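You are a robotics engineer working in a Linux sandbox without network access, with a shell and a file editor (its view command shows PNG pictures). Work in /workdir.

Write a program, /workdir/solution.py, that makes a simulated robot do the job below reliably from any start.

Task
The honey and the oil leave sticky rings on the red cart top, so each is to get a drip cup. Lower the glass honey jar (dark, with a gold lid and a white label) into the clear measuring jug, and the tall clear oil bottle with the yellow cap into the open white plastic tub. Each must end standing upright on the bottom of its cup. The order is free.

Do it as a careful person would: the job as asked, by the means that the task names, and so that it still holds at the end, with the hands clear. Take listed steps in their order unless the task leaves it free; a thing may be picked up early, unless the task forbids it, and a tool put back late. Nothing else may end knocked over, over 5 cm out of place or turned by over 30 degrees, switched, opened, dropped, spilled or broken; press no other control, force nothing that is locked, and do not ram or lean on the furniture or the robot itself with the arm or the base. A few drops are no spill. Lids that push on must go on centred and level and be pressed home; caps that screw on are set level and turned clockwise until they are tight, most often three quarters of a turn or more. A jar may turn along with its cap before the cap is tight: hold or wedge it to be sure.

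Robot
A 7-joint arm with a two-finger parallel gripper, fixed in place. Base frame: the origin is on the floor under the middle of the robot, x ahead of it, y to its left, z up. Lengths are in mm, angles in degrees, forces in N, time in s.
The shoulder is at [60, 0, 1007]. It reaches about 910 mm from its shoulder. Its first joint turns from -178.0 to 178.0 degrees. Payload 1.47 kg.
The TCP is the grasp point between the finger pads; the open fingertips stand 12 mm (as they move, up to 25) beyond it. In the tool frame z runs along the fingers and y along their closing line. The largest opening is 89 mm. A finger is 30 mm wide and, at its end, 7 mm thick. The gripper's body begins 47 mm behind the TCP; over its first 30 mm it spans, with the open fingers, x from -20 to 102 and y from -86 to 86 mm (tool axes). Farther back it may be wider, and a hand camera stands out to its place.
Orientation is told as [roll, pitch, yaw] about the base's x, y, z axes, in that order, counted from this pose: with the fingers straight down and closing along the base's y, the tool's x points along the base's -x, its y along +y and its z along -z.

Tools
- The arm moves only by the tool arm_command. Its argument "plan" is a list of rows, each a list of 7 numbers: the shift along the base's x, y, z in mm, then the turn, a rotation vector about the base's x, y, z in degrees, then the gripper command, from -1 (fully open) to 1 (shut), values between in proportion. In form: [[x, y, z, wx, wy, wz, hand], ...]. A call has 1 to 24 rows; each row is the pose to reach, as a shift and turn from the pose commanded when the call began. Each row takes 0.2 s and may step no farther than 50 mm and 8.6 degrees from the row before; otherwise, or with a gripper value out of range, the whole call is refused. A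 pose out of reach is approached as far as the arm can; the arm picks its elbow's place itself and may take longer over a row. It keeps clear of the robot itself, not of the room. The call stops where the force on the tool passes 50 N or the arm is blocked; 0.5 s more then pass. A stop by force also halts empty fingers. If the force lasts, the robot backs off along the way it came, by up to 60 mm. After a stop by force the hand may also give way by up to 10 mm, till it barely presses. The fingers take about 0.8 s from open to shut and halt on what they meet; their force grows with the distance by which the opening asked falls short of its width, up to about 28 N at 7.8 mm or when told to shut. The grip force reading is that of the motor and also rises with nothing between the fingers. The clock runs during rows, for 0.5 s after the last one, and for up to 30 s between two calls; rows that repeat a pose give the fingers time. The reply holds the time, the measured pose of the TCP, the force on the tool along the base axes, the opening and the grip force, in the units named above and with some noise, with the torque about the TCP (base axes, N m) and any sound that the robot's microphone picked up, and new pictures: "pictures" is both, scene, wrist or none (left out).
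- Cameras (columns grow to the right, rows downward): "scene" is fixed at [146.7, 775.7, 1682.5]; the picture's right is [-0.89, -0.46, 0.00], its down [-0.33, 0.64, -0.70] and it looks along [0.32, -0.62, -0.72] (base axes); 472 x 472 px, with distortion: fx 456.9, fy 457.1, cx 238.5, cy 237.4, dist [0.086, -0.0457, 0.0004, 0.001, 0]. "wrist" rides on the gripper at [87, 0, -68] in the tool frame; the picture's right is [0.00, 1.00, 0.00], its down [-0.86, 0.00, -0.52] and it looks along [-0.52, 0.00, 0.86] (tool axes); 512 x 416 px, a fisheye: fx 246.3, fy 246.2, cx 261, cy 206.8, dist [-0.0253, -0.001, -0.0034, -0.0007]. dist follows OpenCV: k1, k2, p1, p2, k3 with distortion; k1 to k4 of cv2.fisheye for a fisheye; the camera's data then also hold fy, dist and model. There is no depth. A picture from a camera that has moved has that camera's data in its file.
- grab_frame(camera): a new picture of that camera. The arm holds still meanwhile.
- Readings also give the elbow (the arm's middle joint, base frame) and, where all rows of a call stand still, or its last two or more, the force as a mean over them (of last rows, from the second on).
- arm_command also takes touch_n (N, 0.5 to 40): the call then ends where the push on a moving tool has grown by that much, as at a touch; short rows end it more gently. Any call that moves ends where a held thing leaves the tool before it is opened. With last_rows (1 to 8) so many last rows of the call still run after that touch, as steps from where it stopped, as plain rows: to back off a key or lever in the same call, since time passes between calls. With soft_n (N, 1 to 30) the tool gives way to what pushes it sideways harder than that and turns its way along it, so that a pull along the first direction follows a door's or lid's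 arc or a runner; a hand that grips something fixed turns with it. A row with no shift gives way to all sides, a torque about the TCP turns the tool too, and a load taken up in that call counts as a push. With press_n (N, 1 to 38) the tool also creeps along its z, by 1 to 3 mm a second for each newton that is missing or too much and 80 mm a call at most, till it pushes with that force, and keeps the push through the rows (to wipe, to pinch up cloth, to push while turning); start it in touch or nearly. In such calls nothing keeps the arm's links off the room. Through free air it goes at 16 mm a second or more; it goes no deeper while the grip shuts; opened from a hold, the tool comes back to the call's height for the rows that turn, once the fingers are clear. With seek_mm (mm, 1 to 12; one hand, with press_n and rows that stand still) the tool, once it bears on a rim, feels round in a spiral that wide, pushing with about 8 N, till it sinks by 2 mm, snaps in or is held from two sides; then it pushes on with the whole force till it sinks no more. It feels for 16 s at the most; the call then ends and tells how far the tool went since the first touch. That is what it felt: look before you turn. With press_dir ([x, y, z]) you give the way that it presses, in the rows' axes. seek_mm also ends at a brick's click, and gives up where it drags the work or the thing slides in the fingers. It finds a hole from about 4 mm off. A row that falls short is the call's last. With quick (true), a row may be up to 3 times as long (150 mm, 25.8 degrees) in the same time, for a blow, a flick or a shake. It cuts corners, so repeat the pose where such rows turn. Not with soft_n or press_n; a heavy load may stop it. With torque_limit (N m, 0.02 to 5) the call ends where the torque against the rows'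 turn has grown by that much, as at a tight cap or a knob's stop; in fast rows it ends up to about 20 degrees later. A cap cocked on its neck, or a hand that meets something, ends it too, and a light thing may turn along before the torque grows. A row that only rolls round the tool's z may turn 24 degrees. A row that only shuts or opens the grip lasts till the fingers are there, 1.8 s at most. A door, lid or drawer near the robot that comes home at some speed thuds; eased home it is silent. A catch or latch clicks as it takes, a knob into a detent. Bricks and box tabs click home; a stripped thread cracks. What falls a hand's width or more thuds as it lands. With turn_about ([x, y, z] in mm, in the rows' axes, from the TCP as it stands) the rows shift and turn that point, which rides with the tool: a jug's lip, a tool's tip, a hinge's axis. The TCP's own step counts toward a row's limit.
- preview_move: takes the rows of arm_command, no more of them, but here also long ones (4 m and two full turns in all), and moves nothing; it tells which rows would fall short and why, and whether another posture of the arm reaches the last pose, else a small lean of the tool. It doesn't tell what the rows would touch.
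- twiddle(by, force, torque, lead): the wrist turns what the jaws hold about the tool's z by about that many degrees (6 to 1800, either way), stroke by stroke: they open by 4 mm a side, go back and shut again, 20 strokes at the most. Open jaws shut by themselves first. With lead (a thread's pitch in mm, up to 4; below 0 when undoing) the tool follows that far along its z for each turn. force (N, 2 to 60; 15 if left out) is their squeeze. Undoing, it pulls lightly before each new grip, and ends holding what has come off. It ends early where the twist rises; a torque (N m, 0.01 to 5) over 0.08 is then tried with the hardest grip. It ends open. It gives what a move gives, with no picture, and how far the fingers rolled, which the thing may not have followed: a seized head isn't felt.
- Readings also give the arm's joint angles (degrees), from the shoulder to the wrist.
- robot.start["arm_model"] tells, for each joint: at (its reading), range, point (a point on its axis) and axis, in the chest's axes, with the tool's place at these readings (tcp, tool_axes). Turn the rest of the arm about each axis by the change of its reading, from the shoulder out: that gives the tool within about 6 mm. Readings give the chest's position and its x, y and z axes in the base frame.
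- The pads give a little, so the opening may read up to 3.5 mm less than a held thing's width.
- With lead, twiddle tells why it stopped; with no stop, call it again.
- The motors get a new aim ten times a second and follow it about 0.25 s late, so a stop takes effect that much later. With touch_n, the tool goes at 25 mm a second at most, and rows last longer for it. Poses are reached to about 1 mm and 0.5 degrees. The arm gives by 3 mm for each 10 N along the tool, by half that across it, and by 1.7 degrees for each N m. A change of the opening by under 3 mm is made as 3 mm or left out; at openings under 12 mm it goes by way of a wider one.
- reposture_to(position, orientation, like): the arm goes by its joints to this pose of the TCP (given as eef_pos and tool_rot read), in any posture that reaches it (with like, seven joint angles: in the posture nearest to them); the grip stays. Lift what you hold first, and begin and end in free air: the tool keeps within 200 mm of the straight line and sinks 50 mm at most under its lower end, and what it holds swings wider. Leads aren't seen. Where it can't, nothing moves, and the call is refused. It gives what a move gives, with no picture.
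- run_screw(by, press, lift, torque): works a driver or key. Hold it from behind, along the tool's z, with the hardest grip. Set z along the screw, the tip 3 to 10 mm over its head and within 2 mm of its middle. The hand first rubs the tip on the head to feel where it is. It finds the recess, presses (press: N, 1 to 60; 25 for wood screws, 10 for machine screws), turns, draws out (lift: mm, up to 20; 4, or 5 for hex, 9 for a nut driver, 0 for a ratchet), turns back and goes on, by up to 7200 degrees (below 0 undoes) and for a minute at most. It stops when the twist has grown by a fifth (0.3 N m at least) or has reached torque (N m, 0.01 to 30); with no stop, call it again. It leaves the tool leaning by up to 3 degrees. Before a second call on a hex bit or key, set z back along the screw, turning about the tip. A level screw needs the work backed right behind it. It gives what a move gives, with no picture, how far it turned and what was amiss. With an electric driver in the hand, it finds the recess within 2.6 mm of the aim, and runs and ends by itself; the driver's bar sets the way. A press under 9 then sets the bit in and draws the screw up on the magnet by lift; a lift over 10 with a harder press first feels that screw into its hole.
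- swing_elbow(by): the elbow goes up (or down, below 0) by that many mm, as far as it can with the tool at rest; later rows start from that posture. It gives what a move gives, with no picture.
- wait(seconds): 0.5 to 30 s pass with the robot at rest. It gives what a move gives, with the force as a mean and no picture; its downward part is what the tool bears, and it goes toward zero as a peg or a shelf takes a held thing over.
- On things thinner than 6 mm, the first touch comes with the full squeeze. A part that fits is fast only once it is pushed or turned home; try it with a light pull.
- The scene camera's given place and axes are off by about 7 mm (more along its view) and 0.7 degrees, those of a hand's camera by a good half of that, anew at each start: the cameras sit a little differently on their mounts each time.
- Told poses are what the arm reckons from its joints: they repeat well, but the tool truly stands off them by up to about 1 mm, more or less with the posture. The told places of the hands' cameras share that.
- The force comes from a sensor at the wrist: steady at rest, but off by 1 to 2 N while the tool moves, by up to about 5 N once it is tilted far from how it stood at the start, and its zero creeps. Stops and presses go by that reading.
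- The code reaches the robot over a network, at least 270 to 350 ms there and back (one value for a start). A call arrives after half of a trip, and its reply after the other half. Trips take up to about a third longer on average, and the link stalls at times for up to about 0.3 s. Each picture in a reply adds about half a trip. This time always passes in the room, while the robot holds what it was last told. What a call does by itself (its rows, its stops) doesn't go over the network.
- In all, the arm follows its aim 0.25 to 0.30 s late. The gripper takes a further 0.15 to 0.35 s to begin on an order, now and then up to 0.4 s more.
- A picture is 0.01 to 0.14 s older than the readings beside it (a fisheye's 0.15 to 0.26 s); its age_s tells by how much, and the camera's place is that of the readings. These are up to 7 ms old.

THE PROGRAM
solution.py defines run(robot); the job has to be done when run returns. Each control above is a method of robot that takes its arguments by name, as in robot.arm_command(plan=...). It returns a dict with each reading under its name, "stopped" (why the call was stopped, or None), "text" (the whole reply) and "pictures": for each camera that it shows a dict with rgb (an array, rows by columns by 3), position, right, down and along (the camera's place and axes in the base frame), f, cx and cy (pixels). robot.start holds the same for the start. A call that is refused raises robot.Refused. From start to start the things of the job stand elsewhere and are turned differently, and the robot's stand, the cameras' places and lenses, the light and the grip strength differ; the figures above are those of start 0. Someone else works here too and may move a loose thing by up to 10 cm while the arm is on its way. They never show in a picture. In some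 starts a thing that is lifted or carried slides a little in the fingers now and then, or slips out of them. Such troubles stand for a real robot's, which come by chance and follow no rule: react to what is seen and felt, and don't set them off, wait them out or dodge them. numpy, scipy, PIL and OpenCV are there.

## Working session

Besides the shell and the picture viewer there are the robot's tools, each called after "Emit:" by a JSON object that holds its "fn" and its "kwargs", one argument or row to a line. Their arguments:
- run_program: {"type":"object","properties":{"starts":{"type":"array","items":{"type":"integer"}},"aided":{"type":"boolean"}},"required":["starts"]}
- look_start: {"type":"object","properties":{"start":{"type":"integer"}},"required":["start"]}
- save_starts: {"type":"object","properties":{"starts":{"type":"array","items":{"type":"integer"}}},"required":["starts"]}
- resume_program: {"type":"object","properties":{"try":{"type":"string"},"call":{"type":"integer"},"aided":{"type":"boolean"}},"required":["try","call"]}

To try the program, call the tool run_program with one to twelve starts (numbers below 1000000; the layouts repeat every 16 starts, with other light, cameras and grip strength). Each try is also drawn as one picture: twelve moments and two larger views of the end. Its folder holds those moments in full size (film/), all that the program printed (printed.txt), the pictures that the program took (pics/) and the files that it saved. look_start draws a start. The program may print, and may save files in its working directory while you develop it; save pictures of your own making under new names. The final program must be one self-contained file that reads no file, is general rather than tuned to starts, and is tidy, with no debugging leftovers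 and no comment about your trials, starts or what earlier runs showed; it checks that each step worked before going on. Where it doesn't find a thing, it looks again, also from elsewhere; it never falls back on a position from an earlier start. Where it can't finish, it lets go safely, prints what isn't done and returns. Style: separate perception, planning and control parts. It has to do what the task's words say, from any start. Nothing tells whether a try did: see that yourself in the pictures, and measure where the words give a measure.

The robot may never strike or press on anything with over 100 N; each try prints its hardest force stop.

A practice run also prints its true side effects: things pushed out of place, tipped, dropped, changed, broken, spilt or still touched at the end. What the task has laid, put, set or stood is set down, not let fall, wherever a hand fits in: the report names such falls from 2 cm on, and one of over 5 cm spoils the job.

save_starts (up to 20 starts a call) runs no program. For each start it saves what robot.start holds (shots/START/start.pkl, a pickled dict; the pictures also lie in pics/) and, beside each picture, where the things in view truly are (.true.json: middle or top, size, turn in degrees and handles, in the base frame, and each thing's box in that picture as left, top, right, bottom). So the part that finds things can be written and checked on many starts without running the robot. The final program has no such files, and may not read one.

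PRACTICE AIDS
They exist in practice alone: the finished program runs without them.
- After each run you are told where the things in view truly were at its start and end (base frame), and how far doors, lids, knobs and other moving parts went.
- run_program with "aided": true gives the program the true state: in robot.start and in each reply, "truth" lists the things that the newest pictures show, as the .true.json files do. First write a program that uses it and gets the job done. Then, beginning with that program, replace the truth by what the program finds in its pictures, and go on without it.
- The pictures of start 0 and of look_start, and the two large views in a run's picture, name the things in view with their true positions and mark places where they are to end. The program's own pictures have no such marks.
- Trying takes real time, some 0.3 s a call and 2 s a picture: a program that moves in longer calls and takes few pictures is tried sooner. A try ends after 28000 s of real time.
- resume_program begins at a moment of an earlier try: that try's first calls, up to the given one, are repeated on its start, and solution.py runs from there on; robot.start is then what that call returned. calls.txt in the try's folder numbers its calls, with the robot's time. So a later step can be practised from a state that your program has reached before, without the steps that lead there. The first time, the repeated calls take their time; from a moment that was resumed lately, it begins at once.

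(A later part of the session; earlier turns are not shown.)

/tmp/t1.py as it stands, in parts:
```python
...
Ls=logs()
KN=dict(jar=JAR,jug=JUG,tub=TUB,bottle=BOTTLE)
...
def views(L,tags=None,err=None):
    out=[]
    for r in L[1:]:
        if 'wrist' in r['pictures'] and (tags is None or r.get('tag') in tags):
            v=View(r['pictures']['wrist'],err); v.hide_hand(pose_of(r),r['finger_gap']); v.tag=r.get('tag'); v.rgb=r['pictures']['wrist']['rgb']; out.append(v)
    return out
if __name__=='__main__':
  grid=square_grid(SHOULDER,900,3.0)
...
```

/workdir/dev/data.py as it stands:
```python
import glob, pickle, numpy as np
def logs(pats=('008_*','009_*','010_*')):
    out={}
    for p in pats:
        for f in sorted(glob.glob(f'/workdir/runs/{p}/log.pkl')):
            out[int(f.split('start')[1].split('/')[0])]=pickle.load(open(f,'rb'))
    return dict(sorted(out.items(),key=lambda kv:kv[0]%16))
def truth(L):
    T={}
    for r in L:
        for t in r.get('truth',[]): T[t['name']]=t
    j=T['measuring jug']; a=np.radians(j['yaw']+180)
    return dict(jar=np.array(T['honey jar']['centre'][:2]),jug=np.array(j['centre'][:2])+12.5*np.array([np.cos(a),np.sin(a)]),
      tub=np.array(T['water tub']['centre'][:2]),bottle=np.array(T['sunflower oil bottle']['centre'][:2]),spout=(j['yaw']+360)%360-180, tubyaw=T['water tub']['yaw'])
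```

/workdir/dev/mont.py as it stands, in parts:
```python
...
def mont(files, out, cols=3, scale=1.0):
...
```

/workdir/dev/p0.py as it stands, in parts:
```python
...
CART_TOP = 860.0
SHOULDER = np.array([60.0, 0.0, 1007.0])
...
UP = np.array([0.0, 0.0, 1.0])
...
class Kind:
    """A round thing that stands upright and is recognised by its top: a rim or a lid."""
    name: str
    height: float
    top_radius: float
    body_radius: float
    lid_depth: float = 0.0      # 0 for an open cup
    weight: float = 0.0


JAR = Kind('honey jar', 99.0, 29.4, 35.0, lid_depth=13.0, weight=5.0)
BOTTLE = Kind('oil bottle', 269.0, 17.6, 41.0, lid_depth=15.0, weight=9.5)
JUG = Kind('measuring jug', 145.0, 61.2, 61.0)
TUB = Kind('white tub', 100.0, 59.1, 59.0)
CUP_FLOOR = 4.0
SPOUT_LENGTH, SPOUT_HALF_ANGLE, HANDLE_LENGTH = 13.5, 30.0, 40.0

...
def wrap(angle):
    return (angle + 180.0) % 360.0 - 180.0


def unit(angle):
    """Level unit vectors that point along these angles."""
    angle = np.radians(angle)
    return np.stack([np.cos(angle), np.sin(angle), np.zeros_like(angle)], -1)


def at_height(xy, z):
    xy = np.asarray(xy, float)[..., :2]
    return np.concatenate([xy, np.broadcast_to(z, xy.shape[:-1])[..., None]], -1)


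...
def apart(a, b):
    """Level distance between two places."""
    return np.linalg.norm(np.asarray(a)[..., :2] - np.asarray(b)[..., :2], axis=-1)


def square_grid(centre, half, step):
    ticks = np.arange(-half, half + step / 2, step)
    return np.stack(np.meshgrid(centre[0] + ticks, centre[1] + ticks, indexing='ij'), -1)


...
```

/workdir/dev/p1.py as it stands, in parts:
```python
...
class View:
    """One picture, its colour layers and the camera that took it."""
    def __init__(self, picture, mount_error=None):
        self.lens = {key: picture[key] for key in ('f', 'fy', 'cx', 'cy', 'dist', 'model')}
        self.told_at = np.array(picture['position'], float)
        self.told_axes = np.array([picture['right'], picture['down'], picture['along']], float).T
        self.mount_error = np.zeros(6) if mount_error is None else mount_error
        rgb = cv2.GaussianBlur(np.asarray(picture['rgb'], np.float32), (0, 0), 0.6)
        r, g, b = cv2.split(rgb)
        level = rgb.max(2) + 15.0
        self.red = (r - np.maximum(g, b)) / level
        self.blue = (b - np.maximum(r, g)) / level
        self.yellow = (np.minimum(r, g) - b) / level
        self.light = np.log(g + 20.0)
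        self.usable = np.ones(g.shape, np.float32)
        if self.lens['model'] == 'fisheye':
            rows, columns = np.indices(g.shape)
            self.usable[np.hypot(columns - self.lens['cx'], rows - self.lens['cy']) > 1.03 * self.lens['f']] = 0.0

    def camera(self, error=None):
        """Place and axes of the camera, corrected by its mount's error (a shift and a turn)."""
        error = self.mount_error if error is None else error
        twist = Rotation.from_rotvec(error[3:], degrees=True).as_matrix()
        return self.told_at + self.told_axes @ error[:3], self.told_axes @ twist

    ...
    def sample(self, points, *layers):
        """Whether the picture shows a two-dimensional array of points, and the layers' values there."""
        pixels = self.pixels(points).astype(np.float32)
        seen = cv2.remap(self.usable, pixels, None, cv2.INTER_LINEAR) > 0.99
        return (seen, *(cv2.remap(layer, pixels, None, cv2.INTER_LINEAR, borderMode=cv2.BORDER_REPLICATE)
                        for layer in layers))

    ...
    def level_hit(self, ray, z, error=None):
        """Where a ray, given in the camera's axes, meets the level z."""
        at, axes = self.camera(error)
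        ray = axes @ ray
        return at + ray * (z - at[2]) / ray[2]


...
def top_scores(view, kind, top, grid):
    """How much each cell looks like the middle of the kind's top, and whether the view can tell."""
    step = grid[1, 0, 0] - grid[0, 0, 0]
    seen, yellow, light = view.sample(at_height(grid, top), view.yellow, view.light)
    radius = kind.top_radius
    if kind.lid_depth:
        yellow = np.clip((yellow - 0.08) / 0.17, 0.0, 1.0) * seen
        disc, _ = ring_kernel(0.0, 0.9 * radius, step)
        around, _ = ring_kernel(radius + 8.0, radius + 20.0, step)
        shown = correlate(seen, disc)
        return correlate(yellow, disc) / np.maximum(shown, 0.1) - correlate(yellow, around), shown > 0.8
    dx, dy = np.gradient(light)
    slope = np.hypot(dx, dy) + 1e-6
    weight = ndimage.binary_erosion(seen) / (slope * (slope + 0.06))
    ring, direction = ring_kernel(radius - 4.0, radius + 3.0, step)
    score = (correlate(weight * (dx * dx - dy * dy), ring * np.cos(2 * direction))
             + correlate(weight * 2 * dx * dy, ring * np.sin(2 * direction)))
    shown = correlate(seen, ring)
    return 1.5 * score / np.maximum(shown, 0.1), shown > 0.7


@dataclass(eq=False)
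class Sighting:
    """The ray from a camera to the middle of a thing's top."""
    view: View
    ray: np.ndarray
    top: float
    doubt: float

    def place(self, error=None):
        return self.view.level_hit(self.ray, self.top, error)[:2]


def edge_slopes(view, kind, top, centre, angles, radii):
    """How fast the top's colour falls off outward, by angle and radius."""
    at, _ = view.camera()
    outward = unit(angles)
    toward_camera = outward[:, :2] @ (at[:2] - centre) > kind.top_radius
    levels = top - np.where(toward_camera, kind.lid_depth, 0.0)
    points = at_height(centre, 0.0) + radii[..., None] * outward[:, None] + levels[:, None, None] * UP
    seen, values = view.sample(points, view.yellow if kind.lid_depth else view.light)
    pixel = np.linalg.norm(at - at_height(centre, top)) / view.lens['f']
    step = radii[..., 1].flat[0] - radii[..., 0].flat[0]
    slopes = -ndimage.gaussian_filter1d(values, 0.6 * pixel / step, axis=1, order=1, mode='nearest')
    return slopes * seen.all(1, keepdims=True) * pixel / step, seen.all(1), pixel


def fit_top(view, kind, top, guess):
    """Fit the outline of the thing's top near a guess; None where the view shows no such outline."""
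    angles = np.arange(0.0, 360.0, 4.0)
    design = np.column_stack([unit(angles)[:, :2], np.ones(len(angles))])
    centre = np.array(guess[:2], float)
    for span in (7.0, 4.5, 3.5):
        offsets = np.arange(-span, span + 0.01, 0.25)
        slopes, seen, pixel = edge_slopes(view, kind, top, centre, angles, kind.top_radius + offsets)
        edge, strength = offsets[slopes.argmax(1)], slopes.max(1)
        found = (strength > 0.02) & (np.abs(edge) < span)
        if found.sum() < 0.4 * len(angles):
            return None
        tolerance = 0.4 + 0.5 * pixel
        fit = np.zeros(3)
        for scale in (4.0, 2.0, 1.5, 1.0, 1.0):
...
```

```bash
cd /workdir/dev; cat > /tmp/t3.py <<'E'
import pickle, numpy as np
np.set_printoptions(suppress=True,linewidth=200)
TP,FP,MISS=pickle.load(open('/tmp/tp.pkl','rb'))
F=dict(jar=lambda a:(a[:,4]>0.17)&(a[:,4]<0.47)&(a[:,6]>0.35),bottle=lambda a:(a[:,4]>0.46)&(a[:,6]>0.25),
 jug=lambda a:(a[:,4]<0.16)&(a[:,5]<0.35)&(a[:,6]>0.25)&(a[:,3]>0.05),tub=lambda a:(a[:,4]<0.2)&(a[:,5]<0.2)&(a[:,6]>0.25)&(a[:,3]>0.06))
for n in F:
    a=np.array(FP[n]); a=a[F[n](a)]; t=np.array(TP[n]); print(n,len(a),'TP kept',F[n](t).sum(),len(t))
    print(np.round(a[np.argsort(-a[:,0])][:14],2))
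    print('worst TP'); print(np.round(t[np.argsort(t[:,0])][:6],2))
    print(MISS[n])
E
python /tmp/t3.py
```

```text
jar 61 TP kept 145 145
[[  0.87  -0.29   2.78   0.03   0.28   0.13   0.85  15.29  99.     0.   685.27 -45.54]
 [  0.82  -0.92   2.61   0.03   0.36   0.22   0.97  18.62  99.    10.   682.59 -43.54]
 [  0.82   0.75   2.19   0.04   0.35   0.17   0.66 718.96 106.     0.   452.57 533.89]
 [  0.81  -1.3    2.07   0.04   0.34   0.18   0.79 590.38  99.     1.   414.5  463.85]
 [  0.81  -0.17   2.12   0.04   0.33   0.14   0.72 544.32 105.     2.   356.72 349.31]
 [  0.81   0.41   2.27   0.04   0.33   0.19   0.78 607.89 104.     2.   368.41 409.63]
 [  0.8   -0.72   2.08   0.04   0.34   0.19   0.78 423.37 102.     1.   420.85 483.7 ]
 [  0.78  -0.52   2.25   0.04   0.33   0.15   0.71 515.65  96.     1.   450.12 544.29]
 [  0.78   0.37   2.1    0.04   0.34   0.18   0.75 427.78 111.     2.   386.54 411.97]
 [  0.76  -0.46   2.09   0.05   0.33   0.19   0.79 542.96 109.     1.   424.14 471.02]
 [  0.74   1.09   2.22   0.04   0.32   0.19   0.8  416.78 102.     2.   427.18 479.06]
 [  0.74  -0.77   2.48   0.03   0.33   0.15   0.7  681.47 110.     2.   397.5  528.59]
 [  0.74  -0.38   2.31   0.04   0.34   0.16   0.71 541.21 108.     2.   425.76 453.68]
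 [  0.73  -0.59   2.95   0.03   0.33   0.14   0.66 690.35 110.     3.   398.47 538.9 ]]
worst TP
[[  0.54  -0.87   2.5    0.03   0.37   0.21   0.91   3.44 103.     0.  ]
 [  0.54   0.2    1.52   0.06   0.4    0.24   0.82   7.7  108.     4.  ]
 [  0.56  -0.72   2.84   0.03   0.35   0.23   0.99   3.57 104.     0.  ]
 [  0.58  -0.07   2.43   0.03   0.19   0.06   0.81  11.58  99.     1.  ]
 [  0.58  -0.67   2.79   0.04   0.35   0.21   0.99   9.95 105.     0.  ]
 [  0.58  -1.06   1.53   0.06   0.4    0.2    0.78   5.54 105.     6.  ]]
[(96, 0, 'survey', 601), (99, 0, 'survey', 697), (99, 10, 'tub', 659), (102, 0, 'survey', 567), (102, 1, 'survey', 510), (111, 0, 'survey', 586), (111, 1, 'survey', 516)]
bottle 133 TP kept 78 78
[[   0.96    0.2     2.06    0.06    0.51    0.19    0.6    16.13   97.      2.    363.07  558.96]
 [   0.92   -1.59    1.36    0.1     0.65    0.14    0.64  199.31  102.      2.    329.89  357.92]
 [   0.92   -1.85    1.22    0.1     0.69    0.11    0.37  135.79  111.      1.    292.01  366.5 ]
 [   0.91   -1.28    1.52    0.11    0.66    0.14    0.6   227.8   102.      3.    339.28  320.23]
 [   0.91   -2.11    1.46    0.1     0.66    0.12    0.91  115.97  105.      2.    316.52  291.25]
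 [   0.91   -1.71    1.46    0.1     0.67    0.13    1.    250.91  110.      2.    296.54  333.09]
 [   0.9    -0.67    1.66    0.09    0.63    0.14    0.29  239.52   99.      3.    342.31  282.87]
 [   0.9    -2.32    1.28    0.11    0.68    0.13    0.94  252.6    96.      1.    288.16  406.13]
 [   0.9    -1.64    1.17    0.12    0.69    0.13    0.4   257.85  106.      0.    279.63  413.94]
 [   0.9    -1.86    1.45    0.1     0.65    0.13    0.66  195.71   99.      2.    338.74  333.92]
 [   0.9    -1.98    1.36    0.11    0.69    0.13    1.    204.53 5019.      2.    438.    -33.43]
 [   0.9    -2.26    1.41    0.11    0.69    0.13    0.42  240.63  109.      2.    319.34  307.8 ]
 [   0.89   -1.96    1.43    0.11    0.68    0.13    0.71  270.98   96.      2.    309.99  366.37]
 [   0.89   -2.13    1.35    0.12    0.68    0.13    0.98  207.17   27.      2.    436.66  -38.08]]
worst TP
[[  0.54   1.1    1.65   0.06   0.58   0.18   0.77   1.8  102.     0.  ]
 [  0.57   0.23   1.57   0.04   0.58   0.2    0.71   2.42 102.     6.  ]
 [  0.59   0.86   2.01   0.04   0.53   0.19   0.75  12.98 104.     2.  ]
 [  0.68   0.37   2.15   0.06   0.55   0.18   0.64  12.86  96.     2.  ]
 [  0.71  -1.18   1.69   0.09   0.58   0.18   0.64   6.16  97.     1.  ]
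 [  0.73   1.49   2.04   0.09   0.59   0.17   0.73  13.01  98.     2.  ]]
[(97, 2, 'survey', 496), (106, 1, 'survey', 497)]
jug 178 TP kept 89 92
[[   0.87   -0.61    2.58    0.14    0.06    0.05    0.3   455.95  111.      2.    579.92  573.02]
 [   0.86   -0.89    2.55    0.14    0.07    0.06    0.28  477.42  106.      1.    613.56  593.48]
 [   0.86   -0.98    2.61    0.14    0.05    0.05    0.33  499.16 5019.      2.    804.11  -63.25]
 [   0.84   -0.28    2.65    0.14    0.05    0.06    0.33  481.69  102.      2.    613.88  600.54]
 [   0.81   -1.36    2.6     0.1     0.02    0.07    0.34  494.59   27.      2.    800.08  -65.78]
 [   0.81   -0.77    2.65    0.14    0.07    0.07    0.26  431.18  108.      2.    571.94  568.82]
 [   0.81   -0.78    2.78    0.1     0.05    0.04    0.3   469.02   99.      2.    612.22  601.35]
 [   0.8    -0.92    2.71    0.1     0.03    0.08    0.26  457.14  105.      2.    572.73  557.86]
 [   0.79   -0.01    2.89    0.12    0.04    0.07    0.29  480.95  102.      3.    611.58  600.82]
 [   0.78   -1.06    2.61    0.12    0.04    0.1     0.26  540.32   97.      2.    553.28  602.81]
 [   0.78   -0.69    2.8     0.13    0.02    0.06    0.3   487.74  100.      2.    616.49  598.46]
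 [   0.76   -0.1     2.53    0.14    0.03    0.06    0.67  313.07  100.      3.    576.9   411.08]
 [   0.74   -0.84    1.99    0.08    0.12    0.12    0.67  234.15  106.      2.    360.47  360.38]
 [   0.74    0.1     2.65    0.12    0.07    0.06    0.62  282.39  106.      3.    574.33  398.65]]
worst TP
[[  0.5   -1.33   1.32   0.34   0.04   0.07   0.57   4.58 109.     6.  ]
 [  0.5   -1.56   1.5    0.11   0.07   0.19   0.68   5.63 109.    10.  ]
 [  0.53   0.02   1.62   0.05   0.06   0.23   0.71   7.67 100.     0.  ]
 [  0.53   0.76   1.82   0.03   0.09   0.22   0.66   4.17 106.     0.  ]
 [  0.54   0.35   1.61   0.04   0.09   0.19   0.69   8.3  108.     0.  ]
 [  0.56  -0.41   1.74   0.06   0.08   0.19   0.56   6.85  99.     0.  ]]
[(98, 9, 'jug', 211), (109, 9, 'jug', 211)]
tub 208 TP kept 86 86
[[  0.9    1.09   3.03   0.08   0.03   0.06   0.26 529.18 105.     2.   596.97 617.28]
 [  0.88   1.19   3.     0.09   0.05   0.06   0.28 536.28  98.     2.   601.1  613.1 ]
 [  0.87   0.66   2.92   0.08   0.01   0.06   0.25 526.73  27.     2.   861.9  -52.84]
 [  0.83   1.08   3.     0.07   0.04   0.09   0.26 489.12 110.     2.   564.54 659.18]
 [  0.8   -1.04   2.66   0.09   0.12   0.17   0.27 347.53 101.     2.   352.43 613.72]
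 [  0.8   -0.25   2.82   0.11   0.07   0.03   0.67 686.72 106.     3.   910.33  17.82]
 [  0.79   0.96   2.47   0.08   0.15   0.2    0.66 226.25 108.     2.   405.01 512.93]
 [  0.78  -0.34   2.89   0.1    0.13   0.11   0.3  346.91 108.     2.   434.35 644.37]
 [  0.77  -0.76   2.84   0.09   0.11   0.13   0.29 308.94 104.     2.   379.67 598.65]
 [  0.77   0.68   2.61   0.07   0.01   0.01   0.49 688.73 104.     2.   865.34 -19.17]
 [  0.76   1.14   2.63   0.09   0.01   0.06   0.39 525.52  27.     1.   860.8  -51.53]
 [  0.76  -1.67   2.48   0.1    0.12   0.13   0.26 317.85  97.     1.   380.89 659.39]
 [  0.74  -0.95   2.78   0.09   0.1    0.12   0.32 416.66 102.     2.   465.49 664.57]
 [  0.73  -1.26   2.46   0.09   0.14   0.13   0.27 327.56 108.     1.   454.05 605.5 ]]
worst TP
[[  0.58  -0.69   1.76   0.13   0.11   0.04   0.67   9.63  98.     8.  ]
 [  0.59   1.26   1.72   0.08   0.1    0.08   0.67   7.44  97.     8.  ]
 [  0.59   1.37   1.47   0.15   0.08   0.08   0.4    5.6  100.     8.  ]
 [  0.61   1.23   1.7    0.21   0.1    0.1    0.61   8.47  96.    11.  ]
 [  0.62   1.19   1.08   0.3    0.12   0.08   0.56   2.59 102.     9.  ]
 [  0.63   0.1    1.58   0.09   0.13   0.07   0.53   6.39 103.     8.  ]]
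[]
```

```bash
cd /workdir/dev; python - <<'E'
s=open('p1.py').read()
i=s.index('@dataclass(eq=False)\nclass Sighting')
s=s[:i]+'''@dataclass(eq=False)
class Sighting:
    """The ray from a camera to the middle of a thing's top, in the camera's axes."""
    view: View
    ray: np.ndarray
    top: float
    quality: float
    doubt: float

    def place(self, error=None):
        return self.view.level_hit(self.ray, self.top, error)[:2]


def edge_slopes(view, kind, top, centre, angles, radii, pixel):
    """How much the top's colour falls off outward per pixel, by angle and radius.

    On the camera's side the outline of a lid is its lower edge.
    """
    outward = unit(angles)
    toward_camera = outward[:, :2] @ (view.camera()[0][:2] - centre) > kind.top_radius
    levels = top - np.where(toward_camera, kind.lid_depth, 0.0)
    points = at_height(centre, 0.0) + radii[:, None] * outward[:, None] + levels[:, None, None] * UP
    seen, values = view.sample(points, view.yellow if kind.lid_depth else view.light)
    cells_per_pixel = pixel / (radii[1] - radii[0])
    slopes = -ndimage.gaussian_filter1d(values, 0.6 * cells_per_pixel, axis=1, order=1, mode='nearest')
    return slopes * cells_per_pixel * seen.all(1, keepdims=True)


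def pixel_size(view, point):
    return np.linalg.norm(view.camera()[0] - point) / view.lens['f']


def fit_top(view, kind, top, guess):
    """Fit the outline of the thing's top near a guess; None where the view shows no such outline."""
    angles = np.arange(0.0, 360.0, 4.0)
    design = np.column_stack([unit(angles)[:, :2], np.ones(len(angles))])
    centre = np.array(guess[:2], float)
    pixel = pixel_size(view, at_height(centre, top))
    tolerance = 0.4 + 0.4 * pixel
    for span in np.array([4.0, 2.5, 2.5]) + 2.0 * pixel:
        offsets = np.linspace(-span, span, 61)
        slopes = edge_slopes(view, kind, top, centre, angles, kind.top_radius + offsets, pixel)
        edge = offsets[slopes.argmax(1)]
        found = (slopes.max(1) > (0.015 if kind.lid_depth else 0.03)) & (np.abs(edge) < 0.9 * span)
        if found.mean() < 0.4:
            return None
        fit = np.zeros(3)
        for scale in (4.0, 2.0, 1.5, 1.0, 1.0):
            weights = found / (1.0 + ((edge - design @ fit) / (scale * tolerance)) ** 2)
            fit = np.linalg.lstsq(design * weights[:, None], edge * weights, rcond=None)[0]
        centre += fit[:2]
    quality = np.mean(found & (np.abs(edge - design @ fit) < 1.5 * tolerance))
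    if quality < 0.45 or abs(fit[2]) > 3.0 or not colour_fits(view, kind, top, centre):
        return None
    at, axes = view.camera()
    ray = at_height(centre, top) - at
    slant = np.linalg.norm(ray) / abs(ray[2])
    return Sighting(view, ray @ axes, top, quality, (0.3 + 0.35 * pixel * slant ** 2) / quality ** 2)


def disc_points(centre, z, inner, outer):
    return at_height(centre, z) + unit(np.arange(0.0, 360.0, 10.0))[:, None] * np.linspace(inner, outer, 6)[:, None]


def colour_fits(view, kind, top, centre):
    _, red, yellow = view.sample(disc_points(centre, top, 0.0, 0.85 * kind.top_radius), view.red, view.yellow)
    return kind.yellowness[0] < np.median(yellow) < kind.yellowness[1] and red.mean() < 0.38


def stands_on_cart(sighting, kind):
    foot = disc_points(sighting.place(), CART_TOP, kind.body_radius, kind.body_radius + 40.0)
    seen, red = sighting.view.sample(foot, sighting.view.red)
    return np.sum(seen & (red > 0.3)) > 0.2 * seen.sum()


def sight(view, kind, top, around, reach):
    """Everything within reach of a place that looks, in this view, like the top of this kind."""
    grid = square_grid(around, reach + kind.top_radius + 20.0, 3.0)
    score, shown = top_scores(view, kind, top, grid)
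    score[~shown | (apart(grid, around) > reach)] = 0.0
    peaks = (score > 0.3) & (score == ndimage.maximum_filter(score, 9))
    sightings = []
    for guess in grid[peaks][np.argsort(-score[peaks])[:12]]:
        sighting = fit_top(view, kind, top, guess)
        if sighting and all(apart(sighting.place(), other.place()) > 10.0 for other in sightings):
            sightings.append(sighting)
    return sightings


class Track:
    """The sightings of one thing at one place."""

    def __init__(self, sightings):
        self.sightings = list(sightings)

    def place(self, error=None):
        return np.average([s.place(error) for s in self.sightings], axis=0,
                          weights=[s.doubt ** -2 for s in self.sightings])

    def misfits(self, error):
        place = self.place(error)
        return np.concatenate([(s.place(error) - place) / s.doubt for s in self.sightings])


def best_track(views, kind, around, reach):
    """The place on the cart at which most views agree to see this kind; None if no two do."""
    top = CART_TOP + kind.height
    sightings = [s for view in views for s in sight(view, kind, top, around, reach) if stands_on_cart(s, kind)]
    best, best_support = None, 0.0
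    for seed in sightings:
        track = Track(s for s in sightings if apart(s.place(), seed.place()) < 6.0 + min(s.doubt + seed.doubt, 12.0))
        outline = disc_points(track.place(), top, 0.0, kind.top_radius)
        witnesses = sum(view.sample(outline)[0].mean() > 0.9 for view in views)
        agreeing = len(track.sightings)
        sharp = np.mean([np.exp(-0.1 * s.doubt) for s in track.sightings])
        support = sharp * sum(s.quality ** 2 for s in track.sightings) / (max(witnesses, agreeing) + 2.0)
        if agreeing >= 2:
            DBG.append((support, agreeing, witnesses, track.place()))
        if agreeing >= 2 and support > best_support:
            best, best_support = track, support
    return best
DBG = []
'''
open('p1.py','w').write(s)
s=open('p0.py').read()
s=s.replace("""    body_radius: float
""","""    body_radius: float
    yellowness: tuple           # range of View.yellow within the top
""").replace("35.0, lid_depth","35.0, (0.15, 0.52), lid_depth").replace("41.0, lid_depth","41.0, (0.42, 1.0), lid_depth").replace("61.2, 61.0)","61.2, 61.0, (-0.2, 0.2))").replace("59.1, 59.0)","59.1, 59.0, (-0.2, 0.25))")
open('p0.py','w').write(s)
E
cat > /tmp/t4.py <<'E'
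exec(open('/tmp/t1.py').read().split("if __name__")[0])
for s,L in Ls.items():
    T=truth(L); vs=views(L,['survey']); line=f'{s:5d}'
    for n,k in KN.items():
        DBG.clear(); t=best_track(vs,k,SHOULDER,850)
        good=[d for d in DBG if apart(d[3],T[n])<16]; bad=[d for d in DBG if apart(d[3],T[n])>=16]
        g=max(good,key=lambda d:d[0]) if good else (0,0,0); b=max(bad,key=lambda d:d[0]) if bad else (0,0,0,np.zeros(2))
        line+=f' | {n} {g[0]:.2f} {g[1]}/{g[2]} FP {b[0]:.2f} {b[1]}/{b[2]} {b[3].round().astype(int) if bad else ""}'
    print(line)
E
time python /tmp/t4.py
```

```text
   96 | jar 0.24 3/4 FP 0.06 2/4 [713 513] | jug 0.27 3/2 FP 0.00 0/0  | tub 0.46 4/4 FP 0.00 0/0  | bottle 0.00 0/0 FP 0.00 0/0 
   97 | jar 0.16 3/3 FP 0.00 0/0  | jug 0.21 2/2 FP 0.06 2/3 [309 334] | tub 0.32 3/3 FP 0.00 0/0  | bottle 0.24 3/3 FP 0.00 0/0 
   98 | jar 0.15 3/3 FP 0.00 0/0  | jug 0.24 2/2 FP 0.00 0/0  | tub 0.00 0/0 FP 0.00 0/0  | bottle 0.29 3/2 FP 0.00 0/0 
   99 | jar 0.43 4/4 FP 0.06 2/4 [410 474] | jug 0.19 4/4 FP 0.00 0/0  | tub 0.34 2/2 FP 0.00 0/0  | bottle 0.30 4/3 FP 0.00 0/0 
  100 | jar 0.16 4/4 FP 0.00 0/0  | jug 0.19 2/2 FP 0.00 0/0  | tub 0.28 2/2 FP 0.00 0/0  | bottle 0.30 3/3 FP 0.00 0/0 
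  101 | jar 0.15 3/4 FP 0.00 0/0  | jug 0.18 2/1 FP 0.00 0/0  | tub 0.30 2/1 FP 0.00 0/0  | bottle 0.37 3/3 FP 0.00 0/0 
  102 | jar 0.09 2/4 FP 0.05 2/4 [749 489] | jug 0.24 3/3 FP 0.00 0/0  | tub 0.46 2/2 FP 0.00 0/0  | bottle 0.21 3/2 FP 0.00 0/0 
  103 | jar 0.15 3/3 FP 0.00 0/0  | jug 0.34 4/4 FP 0.00 0/0  | tub 0.41 3/3 FP 0.00 0/0  | bottle 0.00 0/0 FP 0.00 0/0 
  104 | jar 0.25 3/3 FP 0.00 0/0  | jug 0.25 3/3 FP 0.00 0/0  | tub 0.26 2/1 FP 0.00 0/0  | bottle 0.31 3/3 FP 0.00 0/0 
  105 | jar 0.17 3/3 FP 0.00 0/0  | jug 0.22 2/2 FP 0.00 0/0  | tub 0.00 0/0 FP 0.00 0/0  | bottle 0.30 2/3 FP 0.00 0/0 
  106 | jar 0.19 4/4 FP 0.00 0/0  | jug 0.21 4/4 FP 0.00 0/0  | tub 0.30 3/3 FP 0.00 0/0  | bottle 0.00 0/0 FP 0.00 0/0 
   27 | jar 0.26 3/4 FP 0.00 0/0  | jug 0.20 2/1 FP 0.00 0/0  | tub 0.38 2/2 FP 0.00 0/0  | bottle 0.39 3/3 FP 0.00 0/0 
 5019 | jar 0.14 2/4 FP 0.00 0/0  | jug 0.22 2/1 FP 0.00 0/0  | tub 0.35 2/2 FP 0.00 0/0  | bottle 0.32 3/3 FP 0.00 0/0 
  108 | jar 0.14 4/4 FP 0.00 0/0  | jug 0.18 3/1 FP 0.00 0/0  | tub 0.26 2/1 FP 0.00 0/0  | bottle 0.29 3/3 FP 0.00 0/0 
  109 | jar 0.14 3/3 FP 0.00 0/0  | jug 0.22 3/3 FP 0.00 0/0  | tub 0.38 2/2 FP 0.00 0/0  | bottle 0.21 3/3 FP 0.00 0/0 
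  110 | jar 0.26 4/4 FP 0.00 0/0  | jug 0.26 2/2 FP 0.00 0/0  | tub 0.24 2/1 FP 0.00 0/0  | bottle 0.00 0/0 FP 0.00 0/0 
  111 | jar 0.14 3/4 FP 0.04 2/4 [392 413] | jug 0.29 2/2 FP 0.00 0/0  | tub 0.35 2/2 FP 0.00 0/0  | bottle 0.30 2/3 FP 0.00 0/0 
real	0m23.902s
user	0m23.405s
sys	0m1.435s
```

```bash
cd /workdir/dev; cat > /tmp/t5.py <<'E'
exec(open('/tmp/t1.py').read().split("if __name__")[0])
import dataclasses
np.set_printoptions(suppress=True,linewidth=200,precision=2)
def calib(tracks,err):
    prior=np.array([3,3,4,.4,.4,.4])
    f=lambda e: np.concatenate([e/prior]+[t.misfits(e) for t in tracks])
    r=optimize.least_squares(f,err,loss='soft_l1',f_scale=1.5); err[:]=r.x
VS={}
for s,L in Ls.items():
    err=np.zeros(6); VS[s]=(err,views(L,None,err))
def run(KN,show=False):
  E={n:[] for n in KN}; Q={n:[] for n in KN}; RS={n:[] for n in KN}
  for s,L in Ls.items():
    T=truth(L); err,vs=VS[s]; err[:]=0
    for it in range(2):
        tr={}
        for n,k in KN.items():
            ss=[]
            for v in vs:
                top=CART_TOP+k.height
                if it==0: g=[x for x in sight(v,k,top,T[n],16)]; g=g[0] if g else None
                else: g=fit_top(v,k,top,pl[n])
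                if g: ss.append(g)
            tr[n]=Track(ss)
        calib(tr.values(),err); pl={n:t.place() for n,t in tr.items()}
    if show: print(s,err,{n:np.round(pl[n]-T[n],1).tolist() for n in KN})
    for n in KN:
        E[n].append(pl[n]-T[n]); Q[n]+=[g.quality for g in tr[n].sightings]; RS[n]+=list(tr[n].misfits(err))
  for n in KN: print(n,'rms',np.sqrt(np.mean(np.array(E[n])**2)).round(2),'max',np.abs(E[n]).max().round(1),'n',len(Q[n]),'q',np.percentile(Q[n],[10,50,90]),'res',np.std(RS[n]).round(2))
if __name__=='__main__':
  run(KN,True)
  for d in (0.01,5,9):
    print(d); run(dict(KN,jar=dataclasses.replace(JAR,lid_depth=d)))
E
time python /tmp/t5.py
```

```text
96 [-2.46 -2.61  5.05 -0.06 -0.31  0.33] {'jar': [0.9, 0.3], 'jug': [1.5, -0.5], 'tub': [-0.3, -0.8], 'bottle': [0.6, -0.2]}
97 [-0.79  3.47  1.38  0.    0.14 -0.4 ] {'jar': [0.5, 0.1], 'jug': [2.8, 2.1], 'tub': [1.4, 0.3], 'bottle': [1.6, 1.2]}
98 [ 1.52 -1.39 -5.51 -0.19 -0.04  0.07] {'jar': [1.0, 0.0], 'jug': [1.1, -2.0], 'tub': [2.1, 0.5], 'bottle': [1.2, 0.4]}
99 [ 5.42 -2.45 -3.82 -0.42  0.11 -0.05] {'jar': [0.5, 1.0], 'jug': [1.4, -1.1], 'tub': [0.3, 1.5], 'bottle': [0.4, -0.0]}
100 [-3.82  3.71  0.3  -0.07  0.39  0.21] {'jar': [0.7, -2.3], 'jug': [1.8, 1.3], 'tub': [0.2, -0.0], 'bottle': [1.9, -0.9]}
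101 [-1.28  1.02  2.23  0.04  0.19 -0.11] {'jar': [-0.7, -0.8], 'jug': [1.6, -0.6], 'tub': [0.0, -0.0], 'bottle': [0.0, -0.9]}
102 [-0.32 -2.01  2.66 -0.16  0.11  0.11] {'jar': [0.7, 0.6], 'jug': [-1.4, 0.0], 'tub': [0.3, 1.3], 'bottle': [1.8, 0.4]}
103 [ 2.93  3.51  0.32  0.11 -0.14  0.  ] {'jar': [-0.5, -1.5], 'jug': [1.5, -2.5], 'tub': [-0.1, -0.8], 'bottle': [-0.2, -1.2]}
104 [ 1.53 -0.14  0.93  0.31  0.18  0.22] {'jar': [-0.2, -2.1], 'jug': [-1.7, -3.1], 'tub': [0.2, -0.3], 'bottle': [0.9, -0.7]}
105 [-3.14 -2.8   1.83 -0.07 -0.01  0.35] {'jar': [1.0, -0.7], 'jug': [-0.2, -1.9], 'tub': [-0.0, -0.2], 'bottle': [1.1, 0.5]}
106 [ 0.86  0.77  0.56 -0.18 -0.32  0.05] {'jar': [-0.7, -2.5], 'jug': [-1.8, -3.2], 'tub': [0.3, -1.5], 'bottle': [1.0, -1.6]}
27 [ 2.81  2.56 -3.55 -0.14 -0.28  0.04] {'jar': [-0.2, -0.7], 'jug': [-1.9, -1.1], 'tub': [-0.2, -0.3], 'bottle': [0.4, -0.6]}
5019 [-1.45 -1.19 -1.78  0.06  0.19 -0.22] {'jar': [0.9, 0.8], 'jug': [-1.3, -0.3], 'tub': [0.3, 0.2], 'bottle': [1.1, -0.4]}
108 [-0.88 -4.8   3.45 -0.03  0.36  0.38] {'jar': [-1.1, -0.4], 'jug': [-2.0, -3.4], 'tub': [-1.1, -0.7], 'bottle': [-1.1, -1.0]}
109 [ 0.26  0.51 -4.59 -0.2   0.18 -0.04] {'jar': [-1.2, -0.6], 'jug': [1.1, 1.3], 'tub': [-0.0, 0.2], 'bottle': [0.9, -1.6]}
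110 [ 1.11  0.99  0.63 -0.27  0.04  0.33] {'jar': [-0.8, -0.1], 'jug': [0.5, -2.6], 'tub': [-0.5, -0.3], 'bottle': [-0.1, -0.8]}
111 [ 0.97 -1.07  4.53 -0.23  0.22  0.3 ] {'jar': [0.3, -1.6], 'jug': [0.9, 0.4], 'tub': [0.5, -1.7], 'bottle': [1.3, -1.5]}
jar rms 1.01 max 2.5 n 140 q [0.52 0.68 0.97] res 0.49
jug rms 1.76 max 3.4 n 96 q [0.52 0.72 0.82] res 0.19
tub rms 0.78 max 2.1 n 90 q [0.53 0.84 1.  ] res 0.27
bottle rms 1.0 max 1.9 n 70 q [0.7  0.96 1.  ] res 0.42
0.01
jar rms 1.05 max 2.4 n 142 q [0.51 0.72 0.97] res 0.62
jug rms 1.79 max 3.6 n 97 q [0.51 0.72 0.82] res 0.22
tub rms 0.84 max 2.1 n 88 q [0.54 0.87 1.  ] res 0.26
bottle rms 0.93 max 1.8 n 71 q [0.69 0.96 1.  ] res 0.5
5
jar rms 1.03 max 2.5 n 147 q [0.52 0.7  0.97] res 0.5
jug rms 1.79 max 3.5 n 95 q [0.53 0.71 0.82] res 0.19
tub rms 0.79 max 2.1 n 89 q [0.53 0.86 1.  ] res 0.24
bottle rms 0.95 max 1.7 n 70 q [0.69 0.96 1.  ] res 0.45
9
jar rms 1.02 max 2.5 n 143 q [0.55 0.68 0.97] res 0.46
jug rms 1.76 max 3.4 n 96 q [0.52 0.72 0.82] res 0.18
tub rms 0.79 max 2.1 n 90 q [0.53 0.85 1.  ] res 0.26
bottle rms 0.99 max 1.8 n 69 q [0.7  0.96 1.  ] res 0.42
real	0m22.134s
user	0m20.913s
sys	0m1.404s
```

```bash
cd /workdir/dev; cat > /tmp/t6.py <<'E'
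exec(open('/tmp/t1.py').read().split("if __name__")[0])
ims=[]
for s in (96,100,102,108,111):
    L=Ls[s];T=truth(L); vs=views(L)
    for iv in (1,3,5,7):
        v=vs[iv]; g=square_grid(T['jar'],55,0.8); P=at_height(g,959)
        rgb=cv2.GaussianBlur(v.rgb.astype(np.float32),(0,0),0.6); r,gg,b=cv2.split(rgb)
        _,c,y,gb=v.sample(P,rgb,v.yellow,gg-b)
        ims+=[np.clip(c[:,:,::-1],0,255).astype(np.uint8)]+[cv2.cvtColor(np.clip(x,0,255).astype(np.uint8),cv2.COLOR_GRAY2BGR) for x in (y*500,gb*2.5)]
mont(ims,'/workdir/w/a.png',12,1.0)
E
python /tmp/t6.py
```

```text
(no output)
```

View /workdir/w/a.png

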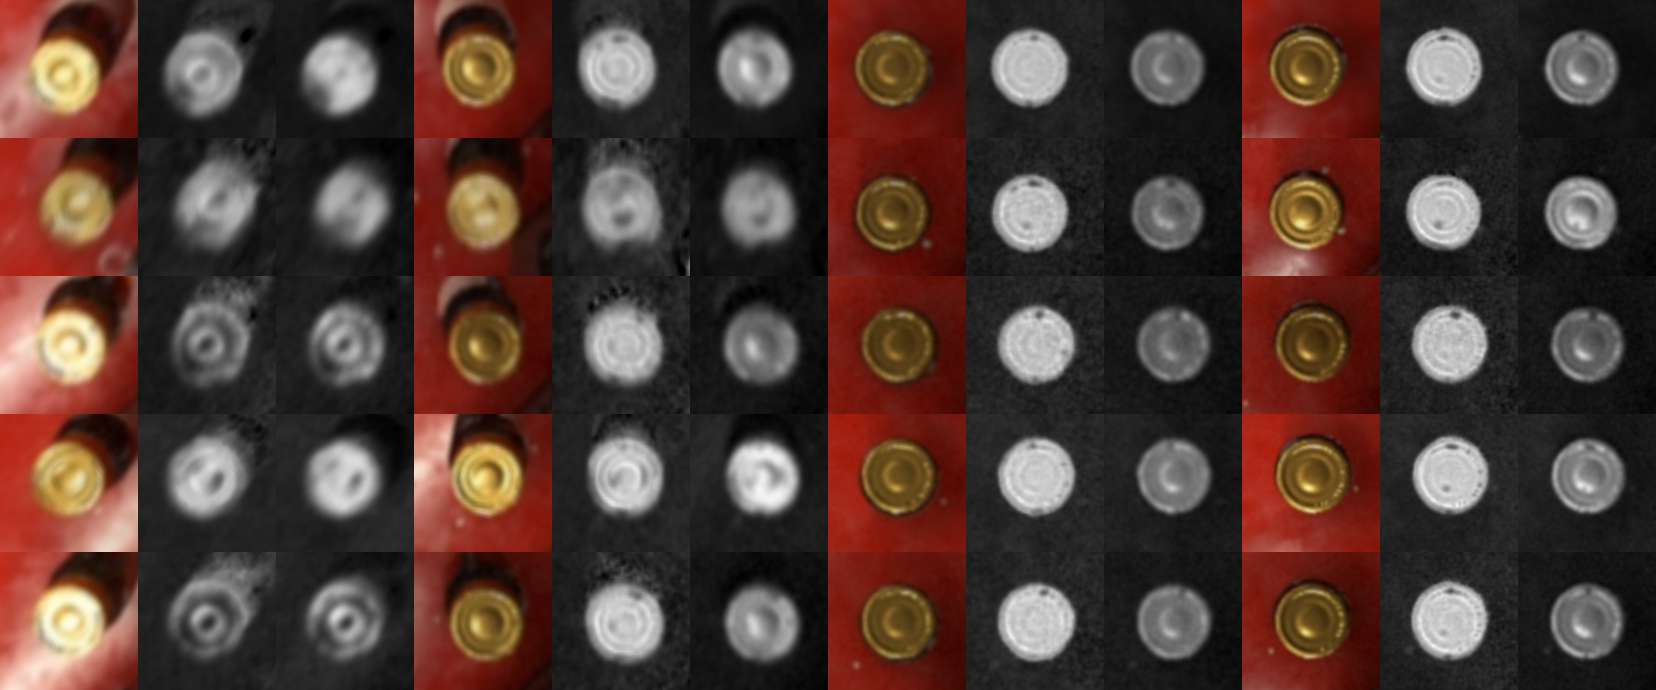

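```bash
cd /workdir/dev; python - <<'E'
s=open('p1.py').read()
s=s.replace("view.yellow if kind.lid_depth else view.light)","getattr(view, kind.edge_layer))")
s=s.replace("np.where(toward_camera, kind.lid_depth, 0.0)","np.where(toward_camera, kind.skirt, 0.0)")
s=s.replace("(0.015 if kind.lid_depth else 0.03)","0.02")
open('p1.py','w').write(s)
s=open('p0.py').read()
i=s.index("    lid_depth:"); j=s.index("CUP_FLOOR")
s=s[:i]+'''    edge_layer: str             # the layer of a View in which the top's outline is sharpest
    skirt: float = 0.0          # how far the top's colour reaches down its side
    weight: float = 0.0         # 0 for a cup, which is never lifted


JAR = Kind('honey jar', 99.0, 29.4, 35.0, (0.12, 0.52), 'gold', weight=5.0)
BOTTLE = Kind('oil bottle', 269.0, 17.6, 41.0, (0.42, 1.0), 'yellow', skirt=15.0, weight=9.5)
JUG = Kind('measuring jug', 145.0, 61.2, 61.0, (-0.2, 0.2), 'light')
TUB = Kind('white tub', 100.0, 59.1, 59.0, (-0.2, 0.25), 'light')
'''+s[j:]
open('p0.py','w').write(s)
s=open('p1.py').read().replace("if kind.lid_depth:","if kind.weight:")
open('p1.py','w').write(s)
E
cat > /tmp/t7.py <<'E'
exec(open('/tmp/t5.py').read().rsplit("if __name__",1)[0])
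for name,fn in dict(gb=lambda r,g,b:(g-b)/150,sq=lambda r,g,b:np.log(np.maximum(g-b,0)+25)/2,mix=lambda r,g,b:np.log(np.maximum(2*g-1.5*b,0)+25)/2,light=lambda r,g,b:np.log(g+20)/2).items():
    for s,(err,vs) in VS.items():
        for v in vs: v.gold=fn(*cv2.split(cv2.GaussianBlur(v.rgb.astype(np.float32),(0,0),0.6))).astype(np.float32)
    for sk in (0,4):
        print(name,sk); run(dict(jar=dataclasses.replace(JAR,skirt=sk),tub=TUB,jug=JUG,bottle=BOTTLE))
E
python /tmp/t7.py | grep -v -E '^(tub|jug|bottle)'
```

```text
gb 0
jar rms 1.15 max 2.9 n 154 q [0.64 0.9  1.  ] res 0.32
gb 4
jar rms 1.16 max 2.8 n 151 q [0.66 0.89 1.  ] res 0.3
sq 0
jar rms 1.05 max 2.7 n 151 q [0.64 0.91 1.  ] res 0.32
sq 4
jar rms 1.04 max 2.5 n 154 q [0.62 0.9  1.  ] res 0.29
mix 0
jar rms 1.01 max 2.5 n 155 q [0.63 0.93 1.  ] res 0.33
mix 4
jar rms 1.02 max 2.4 n 156 q [0.63 0.93 1.  ] res 0.34
light 0
jar rms 1.03 max 2.5 n 154 q [0.61 0.84 0.99] res 0.35
light 4
jar rms 1.07 max 2.3 n 156 q [0.59 0.86 0.99] res 0.36
```

```bash
cd /workdir/dev; python - <<'E'
s=open('p1.py').read()
s=s.replace("        self.light = np.log(g + 20.0)\n","        self.gold = 0.5 * np.log(np.maximum(2.0 * g - 1.5 * b, 0.0) + 25.0)\n        self.light = np.log(g + 20.0)\n")
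s=s.replace("DBG = []\n",'''DBG = []


def spout_direction(track):
    """The direction in which the jug's rim bulges out to its spout."""
    angles = np.arange(0.0, 360.0, 2.0)
    radii = JUG.top_radius + np.arange(-4.0, 20.0, 0.5)
    around = np.arange(-15, 16)
    bulge = SPOUT_LENGTH * np.cos(np.radians(90.0 * 2.0 * around / SPOUT_HALF_ANGLE)) ** 2
    cells = np.round((bulge + 4.0) / 0.5).astype(int)
    rows = (np.arange(len(angles))[:, None] + around) % len(angles)
    score = np.zeros(len(angles))
    for sighting in track.sightings:
        pixel = pixel_size(sighting.view, at_height(sighting.place(), sighting.top))
        slopes = edge_slopes(sighting.view, JUG, sighting.top, sighting.place(), angles, radii, pixel)
        edges = ndimage.maximum_filter1d(np.clip(slopes, 0.0, 0.15), 3, axis=1)
        score += (edges[rows, cells] - edges[rows, 8]).mean(1) / pixel
    return angles[score.argmax()]
''')
open('p1.py','w').write(s)
s=open('p0.py').read().replace("'gold', weight","'gold', skirt=2.0, weight").replace("= 13.5, 30.0, 40.0","= 12.0, 30.0, 43.0")
open('p0.py','w').write(s)
E
cat > /tmp/t8.py <<'E'
exec(open('/tmp/t5.py').read().rsplit("if __name__",1)[0])
for s,L in Ls.items():
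    T=truth(L); err,vs=VS[s]
    ss=[g for v in vs for g in sight(v,JUG,1005,T['jug'],16)]
    print(s,'all',wrap(spout_direction(Track(ss))-T['spout']),'single',[int(wrap(spout_direction(Track([g]))-T['spout'])) for g in ss])
E
python /tmp/t8.py
```

```text
96 all -1.0 single [-1, -3, 1, -1, -1, -1]
97 all -1.0 single [1, -1, -3, -1, -1]
98 all 3.0 single [-113, -1, -7, -169, 1]
99 all 1.0 single [3, 1, -1, -1, 1, 161, -3]
100 all 1.0 single [3, 1, -3, 1, 3]
101 all -1.0 single [-1, 1, -3, -1, -1]
102 all 0.0 single [-2, -2, 2, 0, 0, 0, 60]
103 all -1.0 single [-27, -1, 1, 1, 1, -1]
104 all -1.0 single [-5, -1, 1, 1, -1, -27]
105 all 1.0 single [-1, -3, -1, 1, 163]
106 all -1.0 single [73, 1, -1, -3, -1, -1]
27 all 3.0 single [-7, -1, 7, 7, 1]
5019 all -1.0 single [-5, 1, -1, -1, -1]
108 all 2.0 single [98, -2, 4, 2, 2]
109 all 2.0 single [-2, 2, -2, -4, 2, 8, 0]
110 all 0.0 single [2, -2, 0, -2]
111 all 0.0 single [-2, -4, -64, 0, 0]
```

```bash
cd /workdir/dev; cat > p1b.py <<'E'


class Clutter:
    """The room over the cart that no picture shows to be empty.

    A ray that ends on the red top has passed through air. What no such ray crosses is taken
    as solid, up to the height of the cooking gear; higher up only the cart's blue posts count.
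    """
    STEP, SOLID_BELOW, GEAR_TOP, POST_TOP = 10.0, 1015.0, 1085.0, 1320.0

    def __init__(self, views):
        self.grid = square_grid(SHOULDER, 1000.0, self.STEP)
        self.levels = np.arange(CART_TOP + 15.0, self.POST_TOP, self.STEP)
        open_top = [cv2.erode((view.red > 0.45).astype(np.float32), np.ones((3, 3))) for view in views]
        samples = [view.sample(at_height(self.grid, CART_TOP), layer) for view, layer in zip(views, open_top)]
        votes = sum(seen & (red > 0.9) for seen, red in samples)
        self.bare = ndimage.binary_closing(ndimage.binary_opening(votes >= 2, iterations=2) | (
            (votes >= 1) & ndimage.binary_dilation(ndimage.binary_opening(votes >= 2, iterations=2), iterations=5)))
        on_cart = np.zeros(self.bare.shape, np.uint8)
        cv2.fillConvexPoly(on_cart, cv2.convexHull(cv2.findNonZero(self.bare.astype(np.uint8))), 1)
        self.on_cart = on_cart > 0
        self.solid = np.zeros((*self.bare.shape, len(self.levels)), bool)
        for k, z in enumerate(self.levels):
            empty, shown, blue = np.zeros((3, *self.bare.shape))
            for view, layer in zip(views, open_top):
                seen, red, blueness = view.sample(at_height(self.grid, z), layer, view.blue)
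                empty += seen & (red > 0.9)
                shown += seen
                blue += seen & (blueness > 0.2)
            post = (blue >= 4) & (blue > 0.8 * shown)
            self.solid[..., k] = post | (self.on_cart & (empty == 0) & (z <= self.GEAR_TOP))
        low = self.levels <= self.SOLID_BELOW
        self.solid[..., low] = np.logical_or.accumulate(self.solid[..., low][..., ::-1], axis=-1)[..., ::-1]
E
cat > /tmp/t9.py <<'E'
exec(open('/tmp/t5.py').read().rsplit("if __name__",1)[0])
exec(open('/workdir/dev/p1b.py').read())
import time
ims=[]
for s in (96,97,99,100,102,106,27,110):
    L=Ls[s];T=truth(L); err,vs=VS[s]
    tr=[Track([g for v in vs for g in sight(v,k,CART_TOP+k.height,T[n],16)]) for n,k in KN.items()]; calib(tr,err)
    t=time.time(); C=Clutter([v for v in vs if v.tag in('survey','jar')]); print(time.time()-t)
    h=np.where(C.solid,C.levels,860).max(-1)
    im=cv2.applyColorMap(np.clip((h-860)*255/300,0,255).astype(np.uint8),cv2.COLORMAP_JET)
    im[(h==860)&C.bare]=(255,255,255); im[(h==860)&~C.on_cart]=0
    im=cv2.resize(im,None,fx=4,fy=4,interpolation=0)
    for n,k in KN.items():
        c=((T[n]-C.grid[0,0])/10+0.5)*4; cv2.circle(im,(int(c[1]),int(c[0])),int(k.body_radius*0.4),(255,0,255),1)
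    im=im[400:,80:720] if s!=27 else im[400:,0:640]
    ims.append(im[::-1,::-1].copy())
mont(ims,'/workdir/w/a.png',2,1.0)
E
python /tmp/t9.py
```

```text
0.6033422946929932
0.6107096672058105
0.6052320003509521
0.6082892417907715
0.578925609588623
0.6094541549682617
0.6165065765380859
0.6226139068603516
```

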